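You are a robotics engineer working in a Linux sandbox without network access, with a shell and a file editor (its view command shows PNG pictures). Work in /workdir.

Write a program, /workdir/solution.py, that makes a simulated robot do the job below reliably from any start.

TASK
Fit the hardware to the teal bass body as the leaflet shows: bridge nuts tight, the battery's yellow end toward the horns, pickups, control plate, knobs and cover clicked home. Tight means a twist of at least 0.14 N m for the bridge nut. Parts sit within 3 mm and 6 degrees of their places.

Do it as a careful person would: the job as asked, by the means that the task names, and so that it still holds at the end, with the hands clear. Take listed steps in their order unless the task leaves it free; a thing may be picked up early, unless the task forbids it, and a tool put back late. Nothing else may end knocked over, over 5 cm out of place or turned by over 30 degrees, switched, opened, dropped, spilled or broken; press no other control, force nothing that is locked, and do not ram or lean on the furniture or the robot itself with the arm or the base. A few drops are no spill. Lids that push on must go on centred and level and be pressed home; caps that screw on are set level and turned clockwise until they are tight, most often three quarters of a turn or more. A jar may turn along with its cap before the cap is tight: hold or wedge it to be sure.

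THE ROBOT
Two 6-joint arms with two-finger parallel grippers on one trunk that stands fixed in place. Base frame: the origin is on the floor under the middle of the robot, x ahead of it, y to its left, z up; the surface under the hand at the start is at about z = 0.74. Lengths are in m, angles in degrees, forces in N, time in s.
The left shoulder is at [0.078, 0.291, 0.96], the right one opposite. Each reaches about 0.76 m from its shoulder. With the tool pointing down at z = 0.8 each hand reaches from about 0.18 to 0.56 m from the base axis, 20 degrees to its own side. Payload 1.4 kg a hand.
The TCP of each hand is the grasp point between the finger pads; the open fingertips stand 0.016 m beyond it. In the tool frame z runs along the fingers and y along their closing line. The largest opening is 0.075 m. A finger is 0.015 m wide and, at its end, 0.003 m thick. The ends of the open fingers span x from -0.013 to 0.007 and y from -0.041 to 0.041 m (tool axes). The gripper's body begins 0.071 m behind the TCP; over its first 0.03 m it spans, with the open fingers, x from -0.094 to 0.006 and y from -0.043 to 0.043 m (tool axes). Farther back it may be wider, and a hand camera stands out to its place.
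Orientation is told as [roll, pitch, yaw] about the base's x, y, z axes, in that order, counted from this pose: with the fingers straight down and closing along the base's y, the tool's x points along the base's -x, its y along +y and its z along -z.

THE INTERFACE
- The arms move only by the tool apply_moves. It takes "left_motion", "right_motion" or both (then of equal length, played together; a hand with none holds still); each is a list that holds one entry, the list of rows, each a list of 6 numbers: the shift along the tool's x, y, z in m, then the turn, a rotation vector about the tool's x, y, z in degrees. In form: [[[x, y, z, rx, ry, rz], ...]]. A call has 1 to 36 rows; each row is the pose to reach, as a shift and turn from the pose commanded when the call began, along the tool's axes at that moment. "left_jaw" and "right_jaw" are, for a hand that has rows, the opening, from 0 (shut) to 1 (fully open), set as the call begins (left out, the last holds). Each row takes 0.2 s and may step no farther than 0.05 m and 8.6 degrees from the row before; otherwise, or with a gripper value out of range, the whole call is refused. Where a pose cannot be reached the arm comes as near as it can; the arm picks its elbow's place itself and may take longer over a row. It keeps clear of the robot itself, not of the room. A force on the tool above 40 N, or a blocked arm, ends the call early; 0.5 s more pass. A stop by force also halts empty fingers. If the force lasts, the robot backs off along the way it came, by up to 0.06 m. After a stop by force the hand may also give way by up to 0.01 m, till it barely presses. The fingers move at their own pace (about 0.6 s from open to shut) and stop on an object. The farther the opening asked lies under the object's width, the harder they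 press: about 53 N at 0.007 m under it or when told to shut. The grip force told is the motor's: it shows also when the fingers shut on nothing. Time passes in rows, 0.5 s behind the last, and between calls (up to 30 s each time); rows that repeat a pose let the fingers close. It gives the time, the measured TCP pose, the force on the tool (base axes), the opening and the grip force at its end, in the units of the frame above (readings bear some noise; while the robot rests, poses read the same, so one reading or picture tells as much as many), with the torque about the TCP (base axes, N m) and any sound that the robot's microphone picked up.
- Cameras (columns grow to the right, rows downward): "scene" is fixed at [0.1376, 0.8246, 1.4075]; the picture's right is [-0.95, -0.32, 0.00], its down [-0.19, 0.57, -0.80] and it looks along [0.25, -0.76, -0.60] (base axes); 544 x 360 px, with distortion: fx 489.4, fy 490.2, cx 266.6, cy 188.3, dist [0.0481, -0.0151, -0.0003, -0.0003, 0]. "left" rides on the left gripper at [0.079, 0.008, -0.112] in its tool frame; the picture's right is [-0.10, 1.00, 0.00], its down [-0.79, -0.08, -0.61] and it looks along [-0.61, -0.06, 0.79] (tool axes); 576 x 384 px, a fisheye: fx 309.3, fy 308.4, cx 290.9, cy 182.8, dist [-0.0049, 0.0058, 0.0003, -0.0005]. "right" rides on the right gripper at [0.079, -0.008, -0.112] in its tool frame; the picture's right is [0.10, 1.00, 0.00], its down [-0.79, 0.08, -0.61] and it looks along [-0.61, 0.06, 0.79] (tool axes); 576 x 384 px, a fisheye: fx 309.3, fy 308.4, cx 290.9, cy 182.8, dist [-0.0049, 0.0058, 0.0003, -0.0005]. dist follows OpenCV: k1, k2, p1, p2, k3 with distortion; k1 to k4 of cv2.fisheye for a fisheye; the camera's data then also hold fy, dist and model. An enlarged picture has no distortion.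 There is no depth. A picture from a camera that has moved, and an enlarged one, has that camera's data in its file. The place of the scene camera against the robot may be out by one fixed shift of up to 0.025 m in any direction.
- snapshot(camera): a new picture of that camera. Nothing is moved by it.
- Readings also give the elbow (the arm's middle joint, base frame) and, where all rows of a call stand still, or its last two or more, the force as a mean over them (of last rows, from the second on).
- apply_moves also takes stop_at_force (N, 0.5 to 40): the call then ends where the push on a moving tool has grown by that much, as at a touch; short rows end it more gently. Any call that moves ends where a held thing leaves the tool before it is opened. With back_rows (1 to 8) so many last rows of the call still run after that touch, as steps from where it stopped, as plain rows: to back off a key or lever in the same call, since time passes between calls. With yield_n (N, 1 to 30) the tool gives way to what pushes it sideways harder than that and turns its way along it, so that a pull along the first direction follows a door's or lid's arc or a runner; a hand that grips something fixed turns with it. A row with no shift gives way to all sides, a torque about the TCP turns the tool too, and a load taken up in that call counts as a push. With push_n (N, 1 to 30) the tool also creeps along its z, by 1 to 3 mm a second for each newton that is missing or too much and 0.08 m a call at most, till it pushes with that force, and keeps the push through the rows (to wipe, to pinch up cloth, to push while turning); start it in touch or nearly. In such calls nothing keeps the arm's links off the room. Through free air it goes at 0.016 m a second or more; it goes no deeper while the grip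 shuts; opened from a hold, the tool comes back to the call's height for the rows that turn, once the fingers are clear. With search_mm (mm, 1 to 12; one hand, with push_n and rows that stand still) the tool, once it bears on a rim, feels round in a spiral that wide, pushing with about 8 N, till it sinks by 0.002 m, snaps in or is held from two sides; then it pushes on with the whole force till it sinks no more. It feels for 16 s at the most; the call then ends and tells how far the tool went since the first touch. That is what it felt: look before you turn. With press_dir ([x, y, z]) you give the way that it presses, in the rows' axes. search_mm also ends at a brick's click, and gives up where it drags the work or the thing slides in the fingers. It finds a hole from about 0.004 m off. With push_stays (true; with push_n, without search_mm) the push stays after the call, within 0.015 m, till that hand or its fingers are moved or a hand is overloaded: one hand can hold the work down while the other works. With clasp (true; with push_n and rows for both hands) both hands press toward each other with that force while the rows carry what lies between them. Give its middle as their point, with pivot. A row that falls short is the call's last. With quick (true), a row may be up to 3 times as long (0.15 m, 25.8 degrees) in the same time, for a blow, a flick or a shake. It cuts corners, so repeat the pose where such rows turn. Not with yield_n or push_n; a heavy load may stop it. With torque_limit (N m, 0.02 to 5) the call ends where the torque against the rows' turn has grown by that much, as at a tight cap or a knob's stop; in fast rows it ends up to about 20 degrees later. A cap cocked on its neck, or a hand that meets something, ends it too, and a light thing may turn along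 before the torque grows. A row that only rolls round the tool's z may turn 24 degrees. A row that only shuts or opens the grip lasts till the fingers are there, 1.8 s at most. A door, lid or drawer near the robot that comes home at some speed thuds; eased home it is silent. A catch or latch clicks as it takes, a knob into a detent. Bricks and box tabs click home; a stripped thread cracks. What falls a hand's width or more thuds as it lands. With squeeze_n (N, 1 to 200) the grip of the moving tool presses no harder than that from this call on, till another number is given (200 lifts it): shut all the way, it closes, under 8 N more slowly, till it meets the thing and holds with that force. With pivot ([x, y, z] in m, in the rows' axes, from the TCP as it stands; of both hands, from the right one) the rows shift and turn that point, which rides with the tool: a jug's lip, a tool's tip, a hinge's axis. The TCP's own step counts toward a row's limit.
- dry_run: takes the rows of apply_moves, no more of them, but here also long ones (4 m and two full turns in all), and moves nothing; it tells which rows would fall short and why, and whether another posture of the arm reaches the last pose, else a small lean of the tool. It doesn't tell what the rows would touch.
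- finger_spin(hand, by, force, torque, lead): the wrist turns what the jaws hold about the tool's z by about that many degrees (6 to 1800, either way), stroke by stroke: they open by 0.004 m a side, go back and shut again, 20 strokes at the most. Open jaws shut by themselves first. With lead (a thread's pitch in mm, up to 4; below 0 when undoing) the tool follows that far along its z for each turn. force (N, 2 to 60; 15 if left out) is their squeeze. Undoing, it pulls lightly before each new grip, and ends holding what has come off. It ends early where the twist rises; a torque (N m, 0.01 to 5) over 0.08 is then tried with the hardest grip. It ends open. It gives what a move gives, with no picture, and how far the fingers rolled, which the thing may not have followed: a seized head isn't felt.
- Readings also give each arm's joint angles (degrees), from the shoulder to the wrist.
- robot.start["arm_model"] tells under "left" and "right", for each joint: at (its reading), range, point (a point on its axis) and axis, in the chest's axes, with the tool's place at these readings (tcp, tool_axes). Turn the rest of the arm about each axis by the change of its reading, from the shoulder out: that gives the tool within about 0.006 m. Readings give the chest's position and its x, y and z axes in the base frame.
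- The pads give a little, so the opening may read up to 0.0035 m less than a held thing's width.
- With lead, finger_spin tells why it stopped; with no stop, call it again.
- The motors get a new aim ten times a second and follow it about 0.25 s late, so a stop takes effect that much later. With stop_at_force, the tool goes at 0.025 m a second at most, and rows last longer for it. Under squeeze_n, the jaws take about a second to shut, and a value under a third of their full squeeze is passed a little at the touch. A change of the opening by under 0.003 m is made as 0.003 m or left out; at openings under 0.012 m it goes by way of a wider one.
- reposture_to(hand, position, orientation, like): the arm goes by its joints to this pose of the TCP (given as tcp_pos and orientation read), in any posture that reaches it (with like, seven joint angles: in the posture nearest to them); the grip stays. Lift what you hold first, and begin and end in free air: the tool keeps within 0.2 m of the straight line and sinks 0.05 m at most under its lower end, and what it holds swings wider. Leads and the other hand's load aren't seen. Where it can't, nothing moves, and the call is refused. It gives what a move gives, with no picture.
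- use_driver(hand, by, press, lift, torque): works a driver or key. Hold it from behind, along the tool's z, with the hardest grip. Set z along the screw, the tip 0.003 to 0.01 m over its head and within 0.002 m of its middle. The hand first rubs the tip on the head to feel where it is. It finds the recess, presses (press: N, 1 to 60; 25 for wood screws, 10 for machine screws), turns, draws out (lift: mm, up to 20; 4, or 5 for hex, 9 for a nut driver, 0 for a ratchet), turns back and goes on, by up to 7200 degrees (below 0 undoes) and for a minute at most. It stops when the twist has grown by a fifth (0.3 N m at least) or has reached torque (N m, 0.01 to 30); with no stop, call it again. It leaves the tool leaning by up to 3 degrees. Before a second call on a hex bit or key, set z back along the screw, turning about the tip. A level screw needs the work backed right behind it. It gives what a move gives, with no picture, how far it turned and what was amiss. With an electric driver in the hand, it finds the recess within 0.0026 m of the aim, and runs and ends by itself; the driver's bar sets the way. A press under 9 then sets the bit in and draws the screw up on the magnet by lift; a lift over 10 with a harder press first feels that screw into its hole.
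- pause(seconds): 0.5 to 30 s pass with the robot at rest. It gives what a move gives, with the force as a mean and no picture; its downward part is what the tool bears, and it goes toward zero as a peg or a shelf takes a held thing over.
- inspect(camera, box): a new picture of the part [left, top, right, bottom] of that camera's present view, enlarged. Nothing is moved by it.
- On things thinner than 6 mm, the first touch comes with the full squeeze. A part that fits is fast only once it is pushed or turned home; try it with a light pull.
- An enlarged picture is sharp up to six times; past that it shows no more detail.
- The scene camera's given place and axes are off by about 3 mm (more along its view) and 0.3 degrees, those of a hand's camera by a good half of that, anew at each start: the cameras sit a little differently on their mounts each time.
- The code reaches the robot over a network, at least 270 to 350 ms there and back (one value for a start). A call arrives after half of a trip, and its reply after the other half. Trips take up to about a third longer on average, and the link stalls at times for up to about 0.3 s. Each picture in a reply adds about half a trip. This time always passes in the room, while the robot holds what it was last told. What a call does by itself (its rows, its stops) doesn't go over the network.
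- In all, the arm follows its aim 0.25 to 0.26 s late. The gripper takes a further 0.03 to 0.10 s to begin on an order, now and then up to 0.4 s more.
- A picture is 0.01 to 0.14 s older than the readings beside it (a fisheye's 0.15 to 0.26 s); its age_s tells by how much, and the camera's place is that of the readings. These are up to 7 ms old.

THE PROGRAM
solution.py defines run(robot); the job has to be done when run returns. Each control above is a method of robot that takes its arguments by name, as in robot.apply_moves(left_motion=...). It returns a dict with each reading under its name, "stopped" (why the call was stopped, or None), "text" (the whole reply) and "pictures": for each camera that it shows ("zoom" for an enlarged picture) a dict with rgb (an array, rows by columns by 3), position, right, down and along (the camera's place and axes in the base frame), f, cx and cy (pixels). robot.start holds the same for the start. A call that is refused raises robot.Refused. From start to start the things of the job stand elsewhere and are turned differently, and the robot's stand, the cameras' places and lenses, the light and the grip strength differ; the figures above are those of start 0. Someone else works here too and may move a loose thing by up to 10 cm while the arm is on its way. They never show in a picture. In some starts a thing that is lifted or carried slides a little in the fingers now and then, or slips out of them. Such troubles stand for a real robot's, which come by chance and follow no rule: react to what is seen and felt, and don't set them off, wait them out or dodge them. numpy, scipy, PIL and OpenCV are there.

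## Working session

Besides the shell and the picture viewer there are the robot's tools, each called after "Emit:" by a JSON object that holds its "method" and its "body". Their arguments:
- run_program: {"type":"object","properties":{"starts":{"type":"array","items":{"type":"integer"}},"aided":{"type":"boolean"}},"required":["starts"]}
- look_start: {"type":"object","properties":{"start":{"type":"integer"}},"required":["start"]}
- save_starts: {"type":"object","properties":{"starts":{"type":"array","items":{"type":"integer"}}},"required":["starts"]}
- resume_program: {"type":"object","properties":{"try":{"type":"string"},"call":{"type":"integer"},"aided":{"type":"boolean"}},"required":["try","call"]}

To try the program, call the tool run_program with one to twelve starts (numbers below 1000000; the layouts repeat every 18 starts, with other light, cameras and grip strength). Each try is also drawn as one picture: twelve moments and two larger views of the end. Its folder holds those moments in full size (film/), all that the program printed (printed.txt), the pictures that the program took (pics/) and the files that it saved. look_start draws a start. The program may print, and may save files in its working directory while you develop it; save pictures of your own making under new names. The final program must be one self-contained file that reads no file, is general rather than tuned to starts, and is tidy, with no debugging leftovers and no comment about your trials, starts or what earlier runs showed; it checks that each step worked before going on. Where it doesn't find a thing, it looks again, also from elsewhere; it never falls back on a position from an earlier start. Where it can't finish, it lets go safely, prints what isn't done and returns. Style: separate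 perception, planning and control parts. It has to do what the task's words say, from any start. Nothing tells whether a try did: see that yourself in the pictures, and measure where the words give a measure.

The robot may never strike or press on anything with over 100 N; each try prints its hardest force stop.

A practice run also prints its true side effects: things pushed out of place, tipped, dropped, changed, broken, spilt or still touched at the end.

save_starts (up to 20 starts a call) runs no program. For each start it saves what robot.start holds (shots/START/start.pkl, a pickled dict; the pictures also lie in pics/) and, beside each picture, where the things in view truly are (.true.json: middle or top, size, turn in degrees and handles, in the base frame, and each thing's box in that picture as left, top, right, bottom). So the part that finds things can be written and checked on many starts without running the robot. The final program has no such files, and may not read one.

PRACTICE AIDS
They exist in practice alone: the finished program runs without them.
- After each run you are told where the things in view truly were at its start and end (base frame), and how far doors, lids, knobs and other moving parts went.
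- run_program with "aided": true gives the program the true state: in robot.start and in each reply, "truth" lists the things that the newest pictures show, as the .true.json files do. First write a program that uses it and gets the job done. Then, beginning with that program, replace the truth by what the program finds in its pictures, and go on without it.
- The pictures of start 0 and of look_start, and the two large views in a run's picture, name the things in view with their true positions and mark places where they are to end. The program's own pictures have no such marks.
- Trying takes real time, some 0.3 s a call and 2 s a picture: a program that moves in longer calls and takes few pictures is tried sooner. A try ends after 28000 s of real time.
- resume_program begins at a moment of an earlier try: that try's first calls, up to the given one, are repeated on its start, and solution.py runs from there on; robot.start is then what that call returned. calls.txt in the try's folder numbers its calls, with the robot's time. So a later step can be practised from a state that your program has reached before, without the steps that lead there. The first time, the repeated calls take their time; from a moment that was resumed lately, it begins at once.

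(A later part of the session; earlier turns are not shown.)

Emit:
{"method": "run_program", "body": {"starts": [138,139,140,141,142,143,144,145,146,147,148,149], "aided": true}}

```text
start 138: the program ran to its end; ended at 3008 s after 1308 calls; force stops 0; side effects: none; picture: runs/053_start138/film.png
truly, at the start (base frame, m): bass body middle [0.443, 0.026, 0.782], turned -90.0 degrees; bass bridge middle [0.632, 0.352, 0.757], turned 158.0 degrees; string saddle middle [0.432, 0.404, 0.762], turned -50.0 degrees; string saddle middle [0.278, 0.194, 0.75], turned -94.0 degrees; string saddle middle [0.444, 0.289, 0.762], turned 60.0 degrees; string saddle middle [0.579, 0.252, 0.762], turned 13.0 degrees; bass battery middle [0.677, -0.246, 0.765], turned 60.0 degrees; wide pickup middle [0.363, -0.24, 0.768], turned -90.0 degrees; slim pickup middle [0.334, -0.322, 0.762], turned -83.0 degrees; bridge nut middle [0.483, 0.308, 0.759], turned 42.0 degrees; bridge nut middle [0.375, 0.303, 0.759], turned -59.0 degrees; control plate middle [0.46, -0.28, 0.77], turned -90.0 degrees; dome knob middle [0.52, -0.225, 0.761], turned -90.0 degrees; dome knob middle [0.425, -0.394, 0.749], turned 150.0 degrees; dome knob middle [0.588, -0.335, 0.761], turned -34.0 degrees; battery cover middle [0.67, -0.341, 0.758], turned -98.0 degrees
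truly, at the end (base frame, m): bass body middle [0.444, 0.027, 0.782], turned -90.0 degrees; bass bridge middle [0.448, 0.171, 0.797], turned -90.0 degrees; string saddle middle [0.419, 0.16, 0.806], turned -90.0 degrees; string saddle middle [0.477, 0.16, 0.806], turned -90.0 degrees; string saddle middle [0.457, 0.16, 0.806], turned 90.0 degrees; string saddle middle [0.438, 0.16, 0.806], turned -90.0 degrees; wide pickup middle [0.447, 0.08, 0.788], turned -90.0 degrees; slim pickup middle [0.447, 0.0, 0.788], turned -90.0 degrees; bridge nut middle [0.501, 0.16, 0.81], turned -121.0 degrees; bridge nut middle [0.393, 0.161, 0.81], turned -131.0 degrees; control plate middle [0.347, 0.111, 0.791], turned -90.0 degrees; dome knob middle [0.347, 0.111, 0.807], turned 166.0 degrees; dome knob middle [0.347, 0.151, 0.807], turned -152.0 degrees; dome knob middle [0.347, 0.071, 0.807], turned 11.0 degrees; battery cover middle [0.542, 0.1, 0.798], turned -90.0 degrees; plectrum tin middle [0.328, -0.43, 0.748], turned -84.0 degrees
All hardware is fitted.
hops 30 [1308|3247] cpu 465 mem 530

start 139: the program ran to its end; ended at 2728 s after 1215 calls; force stops 0; side effects: none; picture: runs/053_start139/film.png
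truly, at the start (base frame, m): bass body middle [0.446, -0.08, 0.782], turned -94.0 degrees; bass bridge middle [0.399, 0.195, 0.757], turned -94.0 degrees; string saddle middle [0.554, 0.243, 0.762], turned 95.0 degrees; string saddle middle [0.336, 0.293, 0.762], turned -92.0 degrees; string saddle middle [0.595, 0.244, 0.762], turned 80.0 degrees; string saddle middle [0.656, 0.15, 0.762], turned 46.0 degrees; bass battery middle [0.557, -0.354, 0.765], turned -4.0 degrees; wide pickup middle [0.358, -0.376, 0.768], turned -89.0 degrees; slim pickup middle [0.658, -0.411, 0.762], turned -159.0 degrees; bridge nut middle [0.295, 0.188, 0.747], turned -107.0 degrees; bridge nut middle [0.479, 0.324, 0.751], turned -14.0 degrees; control plate middle [0.356, -0.469, 0.766], turned -156.0 degrees; dome knob middle [0.506, -0.336, 0.761], turned -94.0 degrees; dome knob middle [0.276, -0.382, 0.761], turned -177.0 degrees; dome knob middle [0.497, -0.47, 0.761], turned -119.0 degrees; battery cover middle [0.461, -0.338, 0.758], turned 85.0 degrees
truly, at the end (base frame, m): bass body middle [0.446, -0.08, 0.782], turned -94.0 degrees; bass bridge middle [0.458, 0.064, 0.797], turned -94.0 degrees; string saddle middle [0.467, 0.053, 0.806], turned 86.0 degrees; string saddle middle [0.448, 0.054, 0.806], turned -93.0 degrees; string saddle middle [0.429, 0.055, 0.806], turned 86.0 degrees; string saddle middle [0.486, 0.051, 0.806], turned 86.0 degrees; bass battery middle [0.548, -0.013, 0.785], turned -94.0 degrees; wide pickup middle [0.452, -0.027, 0.788], turned -94.0 degrees; slim pickup middle [0.447, -0.107, 0.788], turned -93.0 degrees; bridge nut middle [0.403, 0.056, 0.81], turned 82.0 degrees; bridge nut middle [0.511, 0.049, 0.81], turned -128.0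 degrees; control plate middle [0.354, 0.009, 0.791], turned -93.0 degrees; dome knob middle [0.357, 0.049, 0.807], turned -39.0 degrees; dome knob middle [0.354, 0.009, 0.807], turned -30.0 degrees; dome knob middle [0.352, -0.031, 0.807], turned -60.0 degrees; battery cover middle [0.548, -0.013, 0.798], turned 87.0 degrees
  TROUBLE [1183|3033] a pose is out of reach
All hardware is fitted.
hops 30 [1215|3079] cpu 432 mem 845

start 140: the program ran to its end; ended at 2667 s after 1165 calls; force stops 0; side effects: none; picture: runs/053_start140/film.png
truly, at the start (base frame, m): bass body middle [0.357, -0.069, 0.782], turned -90.0 degrees; bass bridge middle [0.294, 0.203, 0.757], turned -90.0 degrees; string saddle middle [0.181, 0.147, 0.748], turned 51.0 degrees; string saddle middle [0.427, 0.267, 0.762], turned 22.0 degrees; string saddle middle [0.436, 0.298, 0.762], turned 158.0 degrees; string saddle middle [0.425, 0.156, 0.762], turned -67.0 degrees; bass battery middle [0.516, -0.353, 0.765], turned 4.0 degrees; wide pickup middle [0.249, -0.345, 0.768], turned -83.0 degrees; slim pickup middle [0.275, -0.415, 0.768], turned -90.0 degrees; bridge nut middle [0.265, 0.283, 0.759], turned -23.0 degrees; bridge nut middle [0.35, 0.288, 0.759], turned 73.0 degrees; control plate middle [0.372, -0.376, 0.77], turned -90.0 degrees; dome knob middle [0.579, -0.328, 0.761], turned 11.0 degrees; dome knob middle [0.57, -0.44, 0.761], turned -174.0 degrees; dome knob middle [0.446, -0.373, 0.761], turned 140.0 degrees; battery cover middle [0.47, -0.464, 0.757], turned -46.0 degrees
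truly, at the end (base frame, m): bass body middle [0.357, -0.069, 0.782], turned -90.0 degrees; bass bridge middle [0.36, 0.076, 0.797], turned -90.0 degrees; string saddle middle [0.389, 0.066, 0.806], turned 89.0 degrees; string saddle middle [0.37, 0.066, 0.806], turned 90.0 degrees; string saddle middle [0.35, 0.065, 0.806], turned 90.0 degrees; string saddle middle [0.331, 0.066, 0.806], turned -90.0 degrees; bass battery middle [0.455, 0.003, 0.785], turned -91.0 degrees; wide pickup middle [0.36, -0.015, 0.788], turned -91.0 degrees; slim pickup middle [0.36, -0.095, 0.788], turned -91.0 degrees; bridge nut middle [0.307, 0.065, 0.81], turned -26.0 degrees; bridge nut middle [0.415, 0.064, 0.81], turned 98.0 degrees; control plate middle [0.26, 0.015, 0.791], turned -90.0 degrees; dome knob middle [0.26, -0.025, 0.807], turned 84.0 degrees; dome knob middle [0.26, 0.015, 0.807], turned 64.0 degrees; dome knob middle [0.261, 0.055, 0.807], turned 28.0 degrees; battery cover middle [0.455, 0.004, 0.798], turned 90.0 degrees
  TROUBLE [225|1468] the bridge does not lie as it did
  TROUBLE [709|2235] no clear way for the left arm
  TROUBLE [734|2289] the saddle does not show in the fingers
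  TROUBLE [750|2328] no clear way for the left arm
All hardware is fitted.
hops 26 [1165|3116] cpu 477 mem 540

start 141: the program ran to its end; ended at 2588 s after 1163 calls; force stops 0; side effects: none; picture: runs/053_start141/film.png
truly, at the start (base frame, m): bass body middle [0.343, -0.024, 0.782], turned -90.0 degrees; bass bridge middle [0.294, 0.239, 0.757], turned 105.0 degrees; string saddle middle [0.179, 0.371, 0.75], turned -143.0 degrees; string saddle middle [0.371, 0.33, 0.762], turned -80.0 degrees; string saddle middle [0.441, 0.343, 0.762], turned -45.0 degrees; string saddle middle [0.407, 0.244, 0.762], turned -54.0 degrees; bass battery middle [0.566, -0.321, 0.765], turned 98.0 degrees; wide pickup middle [0.227, -0.272, 0.768], turned 81.0 degrees; slim pickup middle [0.262, -0.337, 0.762], turned 115.0 degrees; bridge nut middle [0.281, 0.315, 0.759], turned -150.0 degrees; bridge nut middle [0.487, 0.348, 0.759], turned 67.0 degrees; control plate middle [0.363, -0.346, 0.766], turned 73.0 degrees; dome knob middle [0.474, -0.288, 0.761], turned 143.0 degrees; dome knob middle [0.42, -0.33, 0.761], turned -90.0 degrees; dome knob middle [0.42, -0.385, 0.761], turned -90.0 degrees; battery cover middle [0.571, -0.407, 0.758], turned -163.0 degrees
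truly, at the end (base frame, m): bass body middle [0.343, -0.024, 0.782], turned -90.0 degrees; bass bridge middle [0.346, 0.121, 0.797], turned -90.0 degrees; string saddle middle [0.318, 0.111, 0.806], turned -90.0 degrees; string saddle middle [0.355, 0.111, 0.806], turned -90.0 degrees; string saddle middle [0.374, 0.111, 0.806], turned -90.0 degrees; string saddle middle [0.337, 0.111, 0.806], turned -90.0 degrees; wide pickup middle [0.346, 0.03, 0.788], turned 90.0 degrees; slim pickup middle [0.346, -0.05, 0.788], turned 90.0 degrees; bridge nut middle [0.293, 0.11, 0.81], turned -108.0 degrees; bridge nut middle [0.401, 0.11, 0.81], turned 145.0 degrees; control plate middle [0.246, 0.06, 0.791], turned -90.0 degrees; dome knob middle [0.246, 0.02, 0.807], turned 130.0 degrees; dome knob middle [0.246, 0.1, 0.807], turned -28.0 degrees; dome knob middle [0.246, 0.06, 0.807], turned 162.0 degrees; battery cover middle [0.441, 0.05, 0.798], turned -90.0 degrees; plectrum tin middle [0.228, -0.48, 0.748], turned -84.0 degrees
truly, parts that move: mailer left inner wall turns from 90 (shut) to 0 (open) degrees: 0 at the start, 0 to 0 on the way, 0 at the end
  TROUBLE [893|2511] the knob does not lie as it did
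All hardware is fitted.
hops 26 [1163|2946] cpu 412 mem 579

start 142: the program ran to its end; ended at 2545 s after 1158 calls; force stops 0; side effects: none; picture: runs/053_start142/film.png
truly, at the start (base frame, m): bass body middle [0.443, -0.024, 0.782], turned -90.0 degrees; bass bridge middle [0.378, 0.248, 0.757], turned -90.0 degrees; string saddle middle [0.644, 0.273, 0.762], turned 60.0 degrees; string saddle middle [0.59, 0.291, 0.762], turned 31.0 degrees; string saddle middle [0.619, 0.358, 0.762], turned 3.0 degrees; string saddle middle [0.657, 0.242, 0.762], turned 178.0 degrees; bass battery middle [0.541, -0.266, 0.765], turned -180.0 degrees; wide pickup middle [0.363, -0.29, 0.768], turned -90.0 degrees; slim pickup middle [0.389, -0.385, 0.762], turned -127.0 degrees; bridge nut middle [0.49, 0.205, 0.759], turned 17.0 degrees; bridge nut middle [0.267, 0.104, 0.751], turned -98.0 degrees; control plate middle [0.461, -0.319, 0.766], turned -91.0 degrees; dome knob middle [0.632, -0.311, 0.761], turned 118.0 degrees; dome knob middle [0.511, -0.379, 0.761], turned 100.0 degrees; dome knob middle [0.65, -0.438, 0.749], turned 9.0 degrees; battery cover middle [0.578, -0.37, 0.758], turned -90.0 degrees
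truly, at the end (base frame, m): bass body middle [0.443, -0.024, 0.782], turned -90.0 degrees; bass bridge middle [0.447, 0.121, 0.797], turned -90.0 degrees; string saddle middle [0.476, 0.11, 0.806], turned 90.0 degrees; string saddle middle [0.418, 0.111, 0.806], turned 89.0 degrees; string saddle middle [0.438, 0.111, 0.806], turned 90.0 degrees; string saddle middle [0.456, 0.111, 0.806], turned 90.0 degrees; bass battery middle [0.542, 0.05, 0.785], turned -90.0 degrees; wide pickup middle [0.446, 0.03, 0.788], turned -90.0 degrees; slim pickup middle [0.446, -0.05, 0.788], turned -90.0 degrees; bridge nut middle [0.392, 0.11, 0.81], turned -101.0 degrees; bridge nut middle [0.5, 0.11, 0.81], turned -35.0 degrees; control plate middle [0.346, 0.06, 0.791], turned -90.0 degrees; dome knob middle [0.346, 0.1, 0.807], turned 180.0 degrees; dome knob middle [0.346, 0.06, 0.807], turned -6.0 degrees; dome knob middle [0.346, 0.02, 0.807], turned -51.0 degrees; battery cover middle [0.541, 0.05, 0.798], turned -90.0 degrees
All hardware is fitted.
hops 27 [1158|2781] cpu 366 mem 532

start 143: the program ran to its end; ended at 2564 s after 1129 calls; force stops 0; side effects: none; picture: runs/053_start143/film.png
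truly, at the start (base frame, m): bass body middle [0.331, 0.072, 0.782], turned -89.0 degrees; bass bridge middle [0.213, 0.326, 0.757], turned 92.0 degrees; string saddle middle [0.475, 0.44, 0.762], turned -21.0 degrees; string saddle middle [0.296, 0.42, 0.762], turned -122.0 degrees; string saddle middle [0.481, 0.393, 0.762], turned -125.0 degrees; string saddle middle [0.474, 0.344, 0.762], turned -158.0 degrees; bass battery middle [0.537, -0.214, 0.765], turned 179.0 degrees; wide pickup middle [0.234, -0.213, 0.768], turned -56.0 degrees; slim pickup middle [0.278, -0.288, 0.762], turned -124.0 degrees; bridge nut middle [0.351, 0.415, 0.759], turned -28.0 degrees; bridge nut middle [0.363, 0.301, 0.759], turned 79.0 degrees; control plate middle [0.352, -0.234, 0.77], turned -89.0 degrees; dome knob middle [0.454, -0.208, 0.761], turned -160.0 degrees; dome knob middle [0.56, -0.271, 0.761], turned -94.0 degrees; dome knob middle [0.399, -0.368, 0.749], turned 98.0 degrees; battery cover middle [0.47, -0.273, 0.758], turned -89.0 degrees
truly, at the end (base frame, m): bass body middle [0.331, 0.072, 0.782], turned -89.0 degrees; bass bridge middle [0.332, 0.217, 0.797], turned -89.0 degrees; string saddle middle [0.361, 0.206, 0.806], turned -89.0 degrees; string saddle middle [0.342, 0.206, 0.806], turned -90.0 degrees; string saddle middle [0.324, 0.206, 0.806], turned -89.0 degrees; string saddle middle [0.305, 0.206, 0.806], turned 91.0 degrees; bass battery middle [0.427, 0.147, 0.785], turned -89.0 degrees; wide pickup middle [0.333, 0.126, 0.788], turned -89.0 degrees; bridge nut middle [0.278, 0.205, 0.81], turned -132.0 degrees; bridge nut middle [0.386, 0.206, 0.81], turned 36.0 degrees; control plate middle [0.233, 0.154, 0.791], turned -89.0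 degrees; dome knob middle [0.232, 0.194, 0.807], turned -158.0 degrees; dome knob middle [0.233, 0.154, 0.807], turned 132.0 degrees; dome knob middle [0.233, 0.114, 0.807], turned -125.0 degrees; battery cover middle [0.428, 0.147, 0.798], turned -90.0 degrees; plectrum tin middle [0.228, -0.38, 0.748], turned -84.0 degrees
All hardware is fitted.
hops 26 [1129|2905] cpu 382 mem 638

start 144: the program ran to its end; ended at 2760 s after 1206 calls; force stops 0; side effects: none; picture: runs/053_start144/film.png
truly, at the start (base frame, m): bass body middle [0.443, 0.026, 0.782], turned -90.0 degrees; bass bridge middle [0.378, 0.298, 0.757], turned -90.0 degrees; string saddle middle [0.463, 0.39, 0.762], turned 31.0 degrees; string saddle middle [0.289, 0.266, 0.762], turned 104.0 degrees; string saddle middle [0.574, 0.384, 0.762], turned -132.0 degrees; string saddle middle [0.637, 0.317, 0.762], turned -106.0 degrees; bass battery middle [0.643, -0.226, 0.765], turned 145.0 degrees; wide pickup middle [0.364, -0.251, 0.768], turned 136.0 degrees; slim pickup middle [0.335, -0.354, 0.763], turned 113.0 degrees; bridge nut middle [0.377, 0.382, 0.759], turned -147.0 degrees; bridge nut middle [0.619, 0.441, 0.752], turned -2.0 degrees; control plate middle [0.466, -0.309, 0.766], turned 81.0 degrees; dome knob middle [0.529, -0.265, 0.761], turned 176.0 degrees; dome knob middle [0.602, -0.272, 0.761], turned 150.0 degrees; dome knob middle [0.255, -0.255, 0.749], turned -121.0 degrees; battery cover middle [0.582, -0.349, 0.758], turned -141.0 degrees
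truly, at the end (base frame, m): bass body middle [0.443, 0.026, 0.782], turned -90.0 degrees; bass bridge middle [0.445, 0.172, 0.797], turned -90.0 degrees; string saddle middle [0.454, 0.161, 0.806], turned 91.0 degrees; string saddle middle [0.416, 0.161, 0.806], turned 90.0 degrees; string saddle middle [0.474, 0.161, 0.806], turned -90.0 degrees; string saddle middle [0.435, 0.16, 0.806], turned -90.0 degrees; wide pickup middle [0.446, 0.08, 0.788], turned 90.0 degrees; bridge nut middle [0.5, 0.16, 0.81], turned 104.0 degrees; battery cover middle [0.541, 0.1, 0.798], turned -90.0 degrees; plectrum tin middle [0.328, -0.43, 0.748], turned -84.0 degrees; mailer left front ear middle [0.316, -0.6, 0.741], turned to -0.0 degrees (shut 90.0, open 0.0); tuner box middle [0.433, -0.428, 0.749], turned -3.0 degrees; mailer left inner wall middle [0.413, -0.526, 0.741], turned to 0.0 degrees (shut 90.0, open 0.0); mailer left wall top middle [0.413, -0.56, 0.741], turned to 0.0 degrees (shut 90.0, open 0.0); mailer left outer wall middle [0.413, -0.595, 0.741], turned to 0.0 degrees (shut 90.0, open 0.0); mailer front wall middle [0.315, -0.735, 0.741], turned to 0.0 degrees (shut 90.0, open 0.0)
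truly, parts that move: mailer left front ear turns from 90 (shut) to 0 (open) degrees: -0 at the start, -0 to -0 on the way, -0 at the end; mailer left inner wall turns from 90 (shut) to 0 (open) degrees: 0 at the start, 0 to 0 on the way, 0 at the end; mailer left wall top turns from 90 (shut) to 0 (open) degrees: 0 at the start, 0 to 0 on the way, 0 at the end; mailer left outer wall turns from 90 (shut) to 0 (open) degrees: 0 at the start, 0 to 0 on the way, 0 at the end; mailer front wall turns from 90 (shut) to 0 (open) degrees: 0 at the start, 0 to 0 on the way, 0 at the end
  TROUBLE [282|1426] the bridge nut does not lie as it did
All hardware is fitted.
hops 29 [1206|2956] cpu 396 mem 514

start 145: the program ran to its end; ended at 2800 s after 1255 calls; force stops 0; side effects: none; picture: runs/053_start145/film.png
truly, at the start (base frame, m): bass body middle [0.493, -0.124, 0.782], turned -90.0 degrees; bass bridge middle [0.399, 0.13, 0.757], turned -88.0 degrees; string saddle middle [0.537, 0.101, 0.762], turned 111.0 degrees; string saddle middle [0.48, 0.179, 0.762], turned 76.0 degrees; string saddle middle [0.636, 0.227, 0.762], turned -159.0 degrees; string saddle middle [0.643, 0.116, 0.762], turned -147.0 degrees; bass battery middle [0.628, -0.38, 0.765], turned -90.0 degrees; wide pickup middle [0.413, -0.39, 0.768], turned -90.0 degrees; slim pickup middle [0.436, -0.483, 0.762], turned -126.0 degrees; bridge nut middle [0.548, 0.255, 0.759], turned -27.0 degrees; bridge nut middle [0.487, 0.275, 0.751], turned -5.0 degrees; control plate middle [0.555, -0.459, 0.766], turned -73.0 degrees; dome knob middle [0.545, -0.361, 0.761], turned -59.0 degrees; dome knob middle [0.693, -0.434, 0.761], turned -149.0 degrees; dome knob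 middle [0.678, -0.499, 0.761], turned 28.0 degrees; battery cover middle [0.628, -0.47, 0.758], turned -90.0 degrees
truly, at the end (base frame, m): bass body middle [0.493, -0.124, 0.782], turned -90.0 degrees; bass bridge middle [0.497, 0.02, 0.797], turned -90.0 degrees; string saddle middle [0.506, 0.009, 0.806], turned -90.0 degrees; string saddle middle [0.488, 0.009, 0.806], turned 89.0 degrees; string saddle middle [0.525, 0.01, 0.806], turned 90.0 degrees; string saddle middle [0.468, 0.01, 0.806], turned -90.0 degrees; wide pickup middle [0.496, -0.07, 0.788], turned -90.0 degrees; slim pickup middle [0.496, -0.15, 0.788], turned -89.0 degrees; bridge nut middle [0.442, 0.01, 0.81], turned -86.0 degrees; bridge nut middle [0.55, 0.01, 0.81], turned -90.0 degrees; control plate middle [0.396, -0.04, 0.791], turned 90.0 degrees; dome knob middle [0.396, -0.08, 0.807], turned -14.0 degrees; dome knob middle [0.396, -0.04, 0.807], turned -157.0 degrees; dome knob middle [0.396, 0.0, 0.807], turned 13.0 degrees; battery cover middle [0.591, -0.05, 0.798], turned -91.0 degrees; plectrum tin middle [0.378, -0.58, 0.748], turned -84.0 degrees
All hardware is fitted.
hops 34 [1255|3176] cpu 436 mem 491

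start 146: the program ran to its end; ended at 2465 s after 1144 calls; force stops 0; side effects: none; picture: runs/053_start146/film.png
truly, at the start (base frame, m): bass body middle [0.343, -0.024, 0.782], turned -90.0 degrees; bass bridge middle [0.278, 0.248, 0.757], turned -90.0 degrees; string saddle middle [0.268, 0.354, 0.762], turned -127.0 degrees; string saddle middle [0.213, 0.311, 0.762], turned 152.0 degrees; string saddle middle [0.487, 0.278, 0.762], turned 148.0 degrees; string saddle middle [0.471, 0.206, 0.762], turned -102.0 degrees; bass battery middle [0.478, -0.28, 0.765], turned -90.0 degrees; wide pickup middle [0.215, -0.303, 0.768], turned 130.0 degrees; slim pickup middle [0.263, -0.37, 0.768], turned -90.0 degrees; bridge nut middle [0.363, 0.38, 0.751], turned -169.0 degrees; bridge nut middle [0.178, 0.356, 0.751], turned -172.0 degrees; control plate middle [0.387, -0.272, 0.766], turned 174.0 degrees; dome knob middle [0.539, -0.311, 0.761], turned -174.0 degrees; dome knob middle [0.288, -0.471, 0.749], turned 175.0 degrees; dome knob middle [0.47, -0.367, 0.761], turned 39.0 degrees; battery cover middle [0.553, -0.424, 0.754], turned 177.0 degrees
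truly, at the end (base frame, m): bass body middle [0.344, -0.023, 0.782], turned -90.0 degrees; bass bridge middle [0.347, 0.122, 0.797], turned -90.0 degrees; string saddle middle [0.318, 0.111, 0.806], turned -90.0 degrees; string saddle middle [0.338, 0.111, 0.806], turned 90.0 degrees; string saddle middle [0.356, 0.111, 0.806], turned 90.0 degrees; string saddle middle [0.375, 0.111, 0.806], turned -90.0 degrees; bass battery middle [0.441, 0.05, 0.785], turned -90.0 degrees; wide pickup middle [0.347, 0.03, 0.788], turned 90.0 degrees; slim pickup middle [0.346, -0.05, 0.788], turned -90.0 degrees; bridge nut middle [0.401, 0.11, 0.81], turned -1.0 degrees; bridge nut middle [0.293, 0.111, 0.81], turned -135.0 degrees; control plate middle [0.247, 0.061, 0.791], turned -90.0 degrees; dome knob middle [0.247, 0.101, 0.807], turned -129.0 degrees; dome knob middle [0.247, 0.061, 0.807], turned 131.0 degrees; dome knob middle [0.247, 0.021, 0.807], turned 53.0 degrees; battery cover middle [0.442, 0.05, 0.798], turned -90.0 degrees
  TROUBLE [137|1021] the wide pickup does not lie as it did
  TROUBLE [966|2417] the right arm was stopped: stopped in row 5 (right hand): the held thing left the tool; the commanded pose is now the measured on
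All hardware is fitted.
hops 26 [1144|2773] cpu 377 mem 616

start 147: the program ran to its end; ended at 2555 s after 1145 calls; force stops 0; side effects: none; picture: runs/053_start147/film.png
truly, at the start (base frame, m): bass body middle [0.443, -0.024, 0.782], turned -90.0 degrees; bass bridge middle [0.378, 0.248, 0.757], turned -90.0 degrees; string saddle middle [0.275, 0.074, 0.75], turned 107.0 degrees; string saddle middle [0.273, 0.176, 0.75], turned 69.0 degrees; string saddle middle [0.574, 0.281, 0.762], turned -148.0 degrees; string saddle middle [0.496, 0.215, 0.762], turned 45.0 degrees; bass battery middle [0.565, -0.298, 0.765], turned 87.0 degrees; wide pickup middle [0.382, -0.315, 0.768], turned -178.0 degrees; slim pickup middle [0.381, -0.438, 0.756], turned -93.0 degrees; bridge nut middle [0.296, 0.332, 0.759], turned -55.0 degrees; bridge nut middle [0.496, 0.314, 0.759], turned -48.0 degrees; control plate middle [0.473, -0.389, 0.766], turned 86.0 degrees; dome knob middle [0.651, -0.318, 0.761], turned 33.0 degrees; dome knob middle [0.279, -0.376, 0.749], turned -138.0 degrees; dome knob middle [0.631, -0.391, 0.761], turned 158.0 degrees; battery cover middle [0.545, -0.391, 0.758], turned -156.0 degrees
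truly, at the end (base frame, m): bass body middle [0.443, -0.024, 0.782], turned -90.0 degrees; bass bridge middle [0.447, 0.122, 0.797], turned -90.0 degrees; string saddle middle [0.457, 0.111, 0.806], turned -90.0 degrees; string saddle middle [0.476, 0.111, 0.806], turned -91.0 degrees; string saddle middle [0.438, 0.111, 0.806], turned -90.0 degrees; string saddle middle [0.418, 0.111, 0.806], turned 90.0 degrees; wide pickup middle [0.446, 0.03, 0.788], turned -90.0 degrees; slim pickup middle [0.446, -0.05, 0.788], turned 90.0 degrees; bridge nut middle [0.393, 0.11, 0.81], turned -90.0 degrees; bridge nut middle [0.501, 0.11, 0.81], turned -94.0 degrees; control plate middle [0.347, 0.06, 0.791], turned -91.0 degrees; dome knob middle [0.346, 0.02, 0.807], turned 81.0 degrees; dome knob middle [0.347, 0.1, 0.807], turned 16.0 degrees; dome knob middle [0.347, 0.06, 0.807], turned -127.0 degrees; battery cover middle [0.542, 0.05, 0.798], turned -90.0 degrees; plectrum tin middle [0.328, -0.481, 0.748], turned -85.0 degrees
All hardware is fitted.
hops 29 [1145|2896] cpu 390 mem 525

start 148: the program ran to its end; ended at 2508 s after 1157 calls; force stops 0; side effects: none; picture: runs/053_start148/film.png
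truly, at the start (base frame, m): bass body middle [0.399, 0.079, 0.783], turned -93.0 degrees; bass bridge middle [0.362, 0.379, 0.757], turned 32.0 degrees; string saddle middle [0.466, 0.442, 0.762], turned 88.0 degrees; string saddle middle [0.268, 0.433, 0.762], turned -118.0 degrees; string saddle middle [0.508, 0.449, 0.762], turned -116.0 degrees; string saddle middle [0.542, 0.341, 0.762], turned 147.0 degrees; bass battery middle [0.504, -0.171, 0.765], turned 99.0 degrees; wide pickup middle [0.314, -0.176, 0.768], turned 179.0 degrees; slim pickup middle [0.398, -0.201, 0.762], turned 64.0 degrees; bridge nut middle [0.57, 0.457, 0.759], turned -3.0 degrees; bridge nut middle [0.527, 0.398, 0.759], turned -132.0 degrees; control plate middle [0.431, -0.266, 0.766], turned -1.0 degrees; dome knob middle [0.56, -0.175, 0.761], turned 116.0 degrees; dome knob middle [0.533, -0.309, 0.761], turned -41.0 degrees; dome knob middle [0.237, -0.18, 0.761], turned -108.0 degrees; battery cover middle [0.611, -0.274, 0.758], turned 159.0 degrees
truly, at the end (base frame, m): bass body middle [0.399, 0.079, 0.783], turned -93.0 degrees; bass bridge middle [0.408, 0.224, 0.797], turned -93.0 degrees; string saddle middle [0.398, 0.214, 0.806], turned 87.0 degrees; string saddle middle [0.436, 0.212, 0.806], turned -93.0 degrees; string saddle middle [0.379, 0.215, 0.806], turned -93.0 degrees; string saddle middle [0.417, 0.213, 0.806], turned 87.0 degrees; bass battery middle [0.5, 0.149, 0.785], turned -93.0 degrees; wide pickup middle [0.404, 0.133, 0.788], turned -93.0 degrees; slim pickup middle [0.4, 0.053, 0.788], turned 88.0 degrees; bridge nut middle [0.462, 0.21, 0.81], turned -83.0 degrees; control plate middle [0.306, 0.168, 0.791], turned 87.0 degrees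; dome knob middle [0.308, 0.208, 0.807], turned -140.0 degrees; dome knob middle [0.306, 0.168, 0.807], turned 2.0 degrees; dome knob middle [0.304, 0.128, 0.807], turned -107.0 degrees; battery cover middle [0.5, 0.148, 0.798], turned -93.0 degrees; plectrum tin middle [0.278, -0.38, 0.748], turned -84.0 degrees
All hardware is fitted.
hops 30 [1157|2879] cpu 405 mem 524

start 149: the program ran to its end; ended at 3189 s after 1429 calls; force stops 0; side effects: none; picture: runs/053_start149/film.png
truly, at the start (base frame, m): bass body middle [0.465, -0.02, 0.782], turned -92.0 degrees; bass bridge middle [0.411, 0.254, 0.757], turned -92.0 degrees; string saddle middle [0.614, 0.321, 0.762], turned 1.0 degrees; string saddle middle [0.497, 0.34, 0.762], turned -40.0 degrees; string saddle middle [0.563, 0.275, 0.762], turned 24.0 degrees; string saddle middle [0.671, 0.256, 0.762], turned 44.0 degrees; bass battery middle [0.653, -0.261, 0.765], turned 174.0 degrees; wide pickup middle [0.648, -0.369, 0.768], turned -18.0 degrees; slim pickup middle [0.33, -0.354, 0.762], turned 59.0 degrees; bridge nut middle [0.303, 0.115, 0.749], turned 69.0 degrees; bridge nut middle [0.382, 0.355, 0.759], turned -175.0 degrees; control plate middle [0.48, -0.332, 0.766], turned 98.0 degrees; dome knob middle [0.537, -0.25, 0.761], turned -18.0 degrees; dome knob middle [0.422, -0.442, 0.749], turned -48.0 degrees; dome knob middle [0.536, -0.445, 0.749], turned 10.0 degrees; battery cover middle [0.587, -0.371, 0.758], turned -92.0 degrees
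truly, at the end (base frame, m): bass body middle [0.466, -0.02, 0.782], turned -92.0 degrees; bass bridge middle [0.475, 0.125, 0.797], turned -92.0 degrees; string saddle middle [0.446, 0.116, 0.806], turned 88.0 degrees; string saddle middle [0.465, 0.115, 0.806], turned -92.0 degrees; string saddle middle [0.503, 0.114, 0.806], turned 88.0 degrees; string saddle middle [0.484, 0.114, 0.806], turned 88.0 degrees; wide pickup middle [0.471, 0.034, 0.788], turned -93.0 degrees; slim pickup middle [0.468, -0.046, 0.788], turned -92.0 degrees; bridge nut middle [0.528, 0.112, 0.81], turned 130.0 degrees; bridge nut middle [0.42, 0.116, 0.81], turned -26.0 degrees; control plate middle [0.372, 0.068, 0.791], turned 88.0 degrees; dome knob middle [0.371, 0.028, 0.807], turned 27.0 degrees; dome knob middle [0.372, 0.068, 0.807], turned -18.0 degrees; dome knob middle [0.374, 0.108, 0.807], turned 170.0 degrees; battery cover middle [0.567, 0.05, 0.798], turned -92.0 degrees; plectrum tin middle [0.328, -0.48, 0.748], turned -84.0 degrees
  TROUBLE [1410|3448] a pose is out of reach
All hardware is fitted.
hops 41 [1429|3473] cpu 541 mem 614
```

```bash
cd /workdir; cp -r src dev/src_053; for r in runs/05[23]_*; do echo "$r snaps $(grep -c 'heard: snap' $r/log.txt) unclicked $(grep -c 'not heard' $r/log.txt) wring $(grep wring $r/log.txt | awk '{printf "%s(%s) ",$3,$7}') other: $(grep -o "heard: [a-z ,]*" $r/log.txt | grep -v 'heard: snap$' | sort | uniq -c | tr '\n' ' ')"; done
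```

```text
runs/052_start132 snaps 7 unclicked 0 wring 0.36(2) 0.35(3)  other: 
runs/052_start133 snaps 7 unclicked 0 wring 0.38(5) 0.39(4)  other: 
runs/052_start134 snaps 7 unclicked 0 wring 0.32(4) 0.34(3)  other: 
runs/052_start135 snaps 7 unclicked 0 wring 0.34(6) 0.32(4)  other: 
runs/052_start136 snaps 7 unclicked 0 wring 0.33(2) 0.43(7)  other: 
runs/052_start137 snaps 7 unclicked 0 wring 0.30(11) 0.31(11)  other: 
runs/053_start138 snaps 7 unclicked 0 wring 0.35(4) 0.35(3)  other: 
runs/053_start139 snaps 7 unclicked 0 wring 0.34(4) 0.31(2)  other: 
runs/053_start140 snaps 7 unclicked 0 wring 0.34(3) 0.34(8)  other: 
runs/053_start141 snaps 7 unclicked 0 wring 0.40(6) 0.31(2)  other: 
runs/053_start142 snaps 7 unclicked 0 wring 0.38(5) 0.40(2)  other: 
runs/053_start143 snaps 7 unclicked 0 wring 0.34(4) 0.34(4)  other: 
runs/053_start144 snaps 7 unclicked 0 wring 0.33(3) 0.35(2)  other: 
runs/053_start145 snaps 7 unclicked 0 wring 0.34(3) 0.34(4)  other: 
runs/053_start146 snaps 7 unclicked 0 wring 0.36(3) 0.33(3)  other: 
runs/053_start147 snaps 7 unclicked 0 wring 0.35(2) 0.35(3)  other: 
runs/053_start148 snaps 7 unclicked 0 wring 0.38(4) 0.33(5)  other: 
runs/053_start149 snaps 7 unclicked 0 wring 0.34(1) 0.42(3)  other: 
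```

```bash
cd /workdir && awk '/== saddle 3/{c++} c>=1' runs/053_start140/log.txt | head -52 | cut -c1-170; echo; grep -n -B14 -A3 TROUBLE runs/053_start149/log.txt | cut -c1-150;  grep -E "plan|study|==|find" runs/053_start149/log.txt | cut -c1-110 | head -70
```

```text
== saddle 3
  TROUBLE [709|2235] no clear way for the left arm
Trying again: no clear way for the left arm.
== saddle 3
  study [725|2270] saddle (177 149 748) T89 s1.00 n 3 sup 0.66 col 1.00 sure 0.9
  plan [725|2276] left  c19.5 r2.7 w14 o20 8>8 rest (388 243 760)
  sight (1.5 1.5 0.0) 0.3 deg sup 0.84
  TROUBLE [734|2289] the saddle does not show in the fingers
Trying again: the saddle does not show in the fingers.
== saddle 3
  TROUBLE [750|2328] no clear way for the left arm
Trying again: no clear way for the left arm.
== saddle 3
  study [766|2379] saddle (175 150 748) T89 s1.00 n 3 sup 0.68 col 1.00 sure 1.1
  plan [766|2454] left ROUGH c5.0 r5.0 w18 o34 5>5 rest (326 215 760)
  sight (1.4 1.1 0.0) 0.1 deg sup 0.77
  study [790|2486] saddle (321 202 760) T90 s1.00 n 2 sup 0.66 col 0.97 sure 1.5
  plan [790|2500] left  c17.7 r0.9 w14 o25 0>0 rest (322 195 760)
  sight (-0.1 0.6 -0.0) 0.5 deg sup 0.70
  held (-0.4 -1.7 -0.8 0.1 0.3 -0.2) 0.62 w13.5
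  held (-0.4 2.2 -2.0 -0.0 0.7 -0.0) 0.56 w13.5
  plan [806|2543] left  c11.6 r1.3 w14 o25 30>-52 rest (385 253 752)
  sight (-2.8 -2.0 -0.0) 0.7 deg sup 0.79
  held (0.4 0.3 1.3 -0.1 -0.6 0.2) 0.82 w13.5
  held (-0.5 -0.2 -0.2 -0.4 0.3 -0.1) 0.81 w13.5
  plan [822|2563] left  c5.1 r1.2 w16 o27 7>7 
  sight (-4.0 2.4 -0.1) 0.8 deg sup 0.66
  held (-0.3 0.0 -0.8 0.1 0.2 -0.2) 0.81 w15.1
   aim off (-1.0 -0.8 28.9 0.2 -0.9 0.7) z 857.7 held (0.2 0.0 -0.7 0.0 -0.8 -0.0) 0.82 seat (1.0 -0.4 0.0) 0.75 0.88
   aim off (-0.1 0.7 4.1 -0.2 0.3 0.1) z 833.0 held (-0.0 0.0 0.2 0.0 0.1 -0.0) 0.82 seat (0.9 -0.9 -0.1) 0.74 0.90
   aim off (3.4 3.8 -2.3 -0.5 -0.8 -0.2) z 829.7 held (-2.7 0.0 3.8 0.0 -0.6 -0.0) 0.85 seat (3.0 0.3 -1.0) 0.71 0.87
   gauge bias (1.4 0.1 -2.2) z 829.7
   aim off (1.2 0.8 -0.8 0.0 -0.3 0.2) z 829.5 held (-0.0 -0.0 0.6 -0.0 -0.0 0.0) 0.84 seat (1.7 -0.6 -1.1) 0.71 0.91
   aim off (1.3 0.6 -8.2 0.2 -0.0 -0.3) z 822.1 held (0.1 -0.0 -0.5 -0.0 0.0 0.0) 0.80 seat (1.9 -0.1 -0.6) 0.68 0.90
   bear 4 (0.7 0.4 -1.4) 0.2 deg F (-1 1 3)
  measure [864|2615] 0.2 col 0.92 [([0.389, 0.066, 0.806], 0)]
CHECKPOINT saddle call 865 t 2095.5
== saddle 0
  measure [867|2618] -3.3 col 0.95 [([0.331, 0.066, 0.806], 0)]
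== saddle 1
  measure [869|2621] -3.4 col 0.86 [([0.35, 0.065, 0.806], 0)]
== saddle 2
  measure [871|2623] -2.8 col 0.88 [([0.37, 0.066, 0.806], 0)]
== saddle 3
  measure [873|2626] -0.2 col 0.97 [([0.389, 0.066, 0.806], 0)]
== control plate 0
  study [883|2649] control plate (369 -374 771) T1 s1.00 n 3 sup 0.61 col 1.00 sure 9.0
  plan [883|2653] right  c2.2 r2.1 w46 o57 -2>0 
  sight (0.3 -2.1 -0.3) 0.8 deg sup 0.69
  held (-0.2 0.4 -0.9 0.2 0.2 -0.1) 0.75 w44.8
   aim off (0.7 0.2 10.4 -0.7 0.4 0.3) z 844.8 held (0.0 0.2 0.2 -0.1 0.2 -0.1) 0.67 seat (-0.2 -1.5 0.3) 0.69 0.63
   aim off (0.3 0.3 6.6 0.1 -0.1 -0.1) z 840.4 held (-0.0 0.0 -0.3 -0.1 -0.0 -0.0) 0.66 seat (0.1 -0.1 0.4) 0.67 0.63

300-  held (0.2 -0.6 -0.1 0.2 -0.3 -0.1) 0.83 w61.9
301-   aim off (0.2 -0.8 14.1 -0.3 -0.7 0.1) z 839.0 held (0.2 -0.0 0.2 0.1 -0.5 0.1) 0.80 seat (0.6 1.5 0.1) 0.56 0.59
302-   aim off (-0.2 -1.2 5.3 -0.1 0.1 -0.3) z 830.5 held (0.0 0.0 0.1 -0.1 -0.1 -0.0) 0.59 seat (0.5 -0.1 0.4) 0.62 0.73
303-   gauge bias (1.5 0.1 -2.8) z 823.1
304-   aim off (4.9 -2.7 6.9 -0.4 -0.9 -0.2) z 830.0 held (0.0 0.5 0.2 -0.0 0.0 -0.1) 0.65 seat (0.1 -1.8 0.2) 0.57 0.61
305-   gauge bias (2.1 0.2 -3.8) z 822.6
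306-   aim off (3.7 -0.8 7.8 -0.7 -0.6 -0.4) z 829.4 held (-0.4 -0.4 -0.8 0.0 0.0 -0.0) 0.64 seat (1.2 0.2 0.2) 0.56 0.61
307-   gauge bias (0.9 0.1 -1.7) z 822.9
308-   aim off (6.7 -2.6 9.4 -0.0 -0.7 0.1) z 832.7 held (0.1 -0.1 0.4 0.1 0.2 0.1) 0.67 seat (0.7 -2.0 0.0) 0.57 0.61
309-   gauge bias (0.7 0.1 -1.4) z 823.4
310-   hooked 1.4
311-   bear 10 (-0.2 -0.6 -0.5) 0.3 deg F (2 -0 10)
312-   ! [1407|3440]  ['heard: snap']
313-   bear 18 (-2.5 0.2 -4.0) 0.8 deg F (-5 2 16)
314:  TROUBLE [1410|3448] a pose is out of reach
315-Trying again: a pose is out of reach.
316-== battery cover 0
317-  measure [1418|3458] -0.4 col 0.81 [([0.567, 0.05, 0.798], 0)]
find 945 missing {'bridge nut': 1} exams 24 [125|1365] ['control plate (480 -334 766) T78 s0.66', 'wide pickup
== wide pickup 0
  study [136|1380] wide pickup (648 -373 768) T0 s1.00 n 3 sup 0.86 col 0.97 sure 3.6
  plan [136|1383] right ROUGH c3.8 r3.8 w41 o59 -1>-1 rest (361 -287 752)
  study [162|1420] wide pickup (362 -293 768) T0 s1.00 n 3 sup 0.70 col 0.97 sure 3.6
  plan [162|1420] right  c2.4 r1.4 w36 o47 -22>-22 
== slim pickup 0
  study [216|1503] slim pickup (327 -356 762) T90 s1.00 n 3 sup 0.82 col 1.00 sure 3.0
  plan [216|1524] right  c14.3 r1.8 w32 o43 30>-56 rest (381 -7 837)
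  plan [235|1553] right  c6.6 r2.4 w20 o31 60>-30 
== bridge 0
  study [286|1613] bridge (409 252 758) T0 s1.00 n 2 sup 0.76 col 1.00 sure 9.0
  plan [286|1614] left  c1.6 r1.3 w48 o59 -7>-8 
== bridge nut 0
  study [326|1660] bridge nut (380 356 759) T0 s1.00 n 3 sup 0.65 col 1.00 sure 9.0
  plan [326|1665] left  c1.7 r1.5 w24 o35 -8>-7 
== bridge nut 1
find 0 missing {'bridge nut': 1} exams 24 [464|1859] []
find 1181 missing {} exams 34 [518|2021] ['bridge nut (300 114 749) T17 s0.63']
  study [530|2048] bridge nut (301 114 749) T19 s1.00 n 3 sup 0.62 col 0.95 sure 9.0
  plan [530|2052] left  c3.4 r3.0 w24 o35 -12>7 
== saddle 0
  study [683|2302] saddle (615 319 762) T0 s1.00 n 2 sup 0.67 col 0.94 sure 2.4
  plan [683|2338] left  c6.1 r1.2 w14 o25 -22>-23 rest (385 301 752)
  plan [700|2362] left  c1.3 r1.1 w16 o27 -8>-8 
== saddle 1
  study [757|2443] saddle (496 341 762) T0 s1.00 n 3 sup 0.56 col 0.95 sure 3.5
  plan [757|2445] left  c1.4 r1.1 w16 o27 -8>-8 
== saddle 2
  study [800|2515] saddle (671 255 762) T0 s1.00 n 2 sup 0.60 col 0.96 sure 1.8
  plan [800|2526] left  c7.2 r1.7 w16 o27 -44>-45 rest (385 301 752)
  plan [819|2549] left  c1.4 r1.1 w16 o27 -8>-8 
== saddle 3
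  study [878|2616] saddle (563 276 762) T0 s1.00 n 2 sup 0.65 col 0.97 sure 1.6
  plan [878|2616] left  c1.8 r1.3 w16 o27 -15>-15 
== saddle 0
== saddle 1
== saddle 2
== saddle 3
== control plate 0
  study [951|2731] control plate (479 -335 767) T78 s1.00 n 3 sup 0.59 col 1.00 sure 9.0
  plan [951|2742] right  c17.0 r1.5 w22 o33 7>7 rest (400 -248 763)
  plan [967|2767] left  c8.9 r3.0 w46 o57 -56>22 rest (385 301 752)
  plan [986|2792] left  c2.2 r1.3 w30 o41 8>7 
== knob 2
  study [1036|2860] knob (536 -252 762) T0 s1.00 n 2 sup 0.66 col 1.00 sure 9.0
  plan [1036|2866] right  c1.6 r1.3 w19 o30 0>0 
== knob 1
  study [1085|2934] knob (419 -445 750) T179 s1.00 n 3 sup 0.52 col 0.98 sure 9.0
  plan [1085|2943] right  c11.5 r3.1 w19 o30 -45>30 rest (390 -31 802)
  plan [1103|2968] left  c3.4 r2.5 w19 o30 -52>38 
== knob 0
  study [1205|3123] knob (536 -450 750) T179 s1.00 n 3 sup 0.67 col 1.00 sure 9.0
  plan [1205|3127] right  c10.2 r1.9 w19 o30 -45>30 rest (402 -115 802)
  plan [1220|3150] left  c3.3 r2.5 w19 o30 -52>38 
== battery 0
  study [1269|3220] battery (653 -264 765) T0 s1.00 n 2 sup 0.67 col 1.00 sure 9.0
  plan [1269|3225] right  c10.3 r3.0 w17 o23 -52>-52 rest (385 -23 792)
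  plan [1286|3245] left  c3.7 r1.9 w17 o28 30>30 
== battery cover 0
  study [1341|3316] battery cover (586 -374 758) T1 s1.00 n 3 sup 0.80 col 1.00 sure 9.0
  plan [1341|3320] right  c11.0 r1.6 w63 o74 -14>-15 rest (385 -47 792)
  plan [1357|3340] left  c6.0 r1.9 w63 o74 -23>-23 
== battery cover 0
== saddle 0
== saddle 1
== saddle 2
== saddle 3
```

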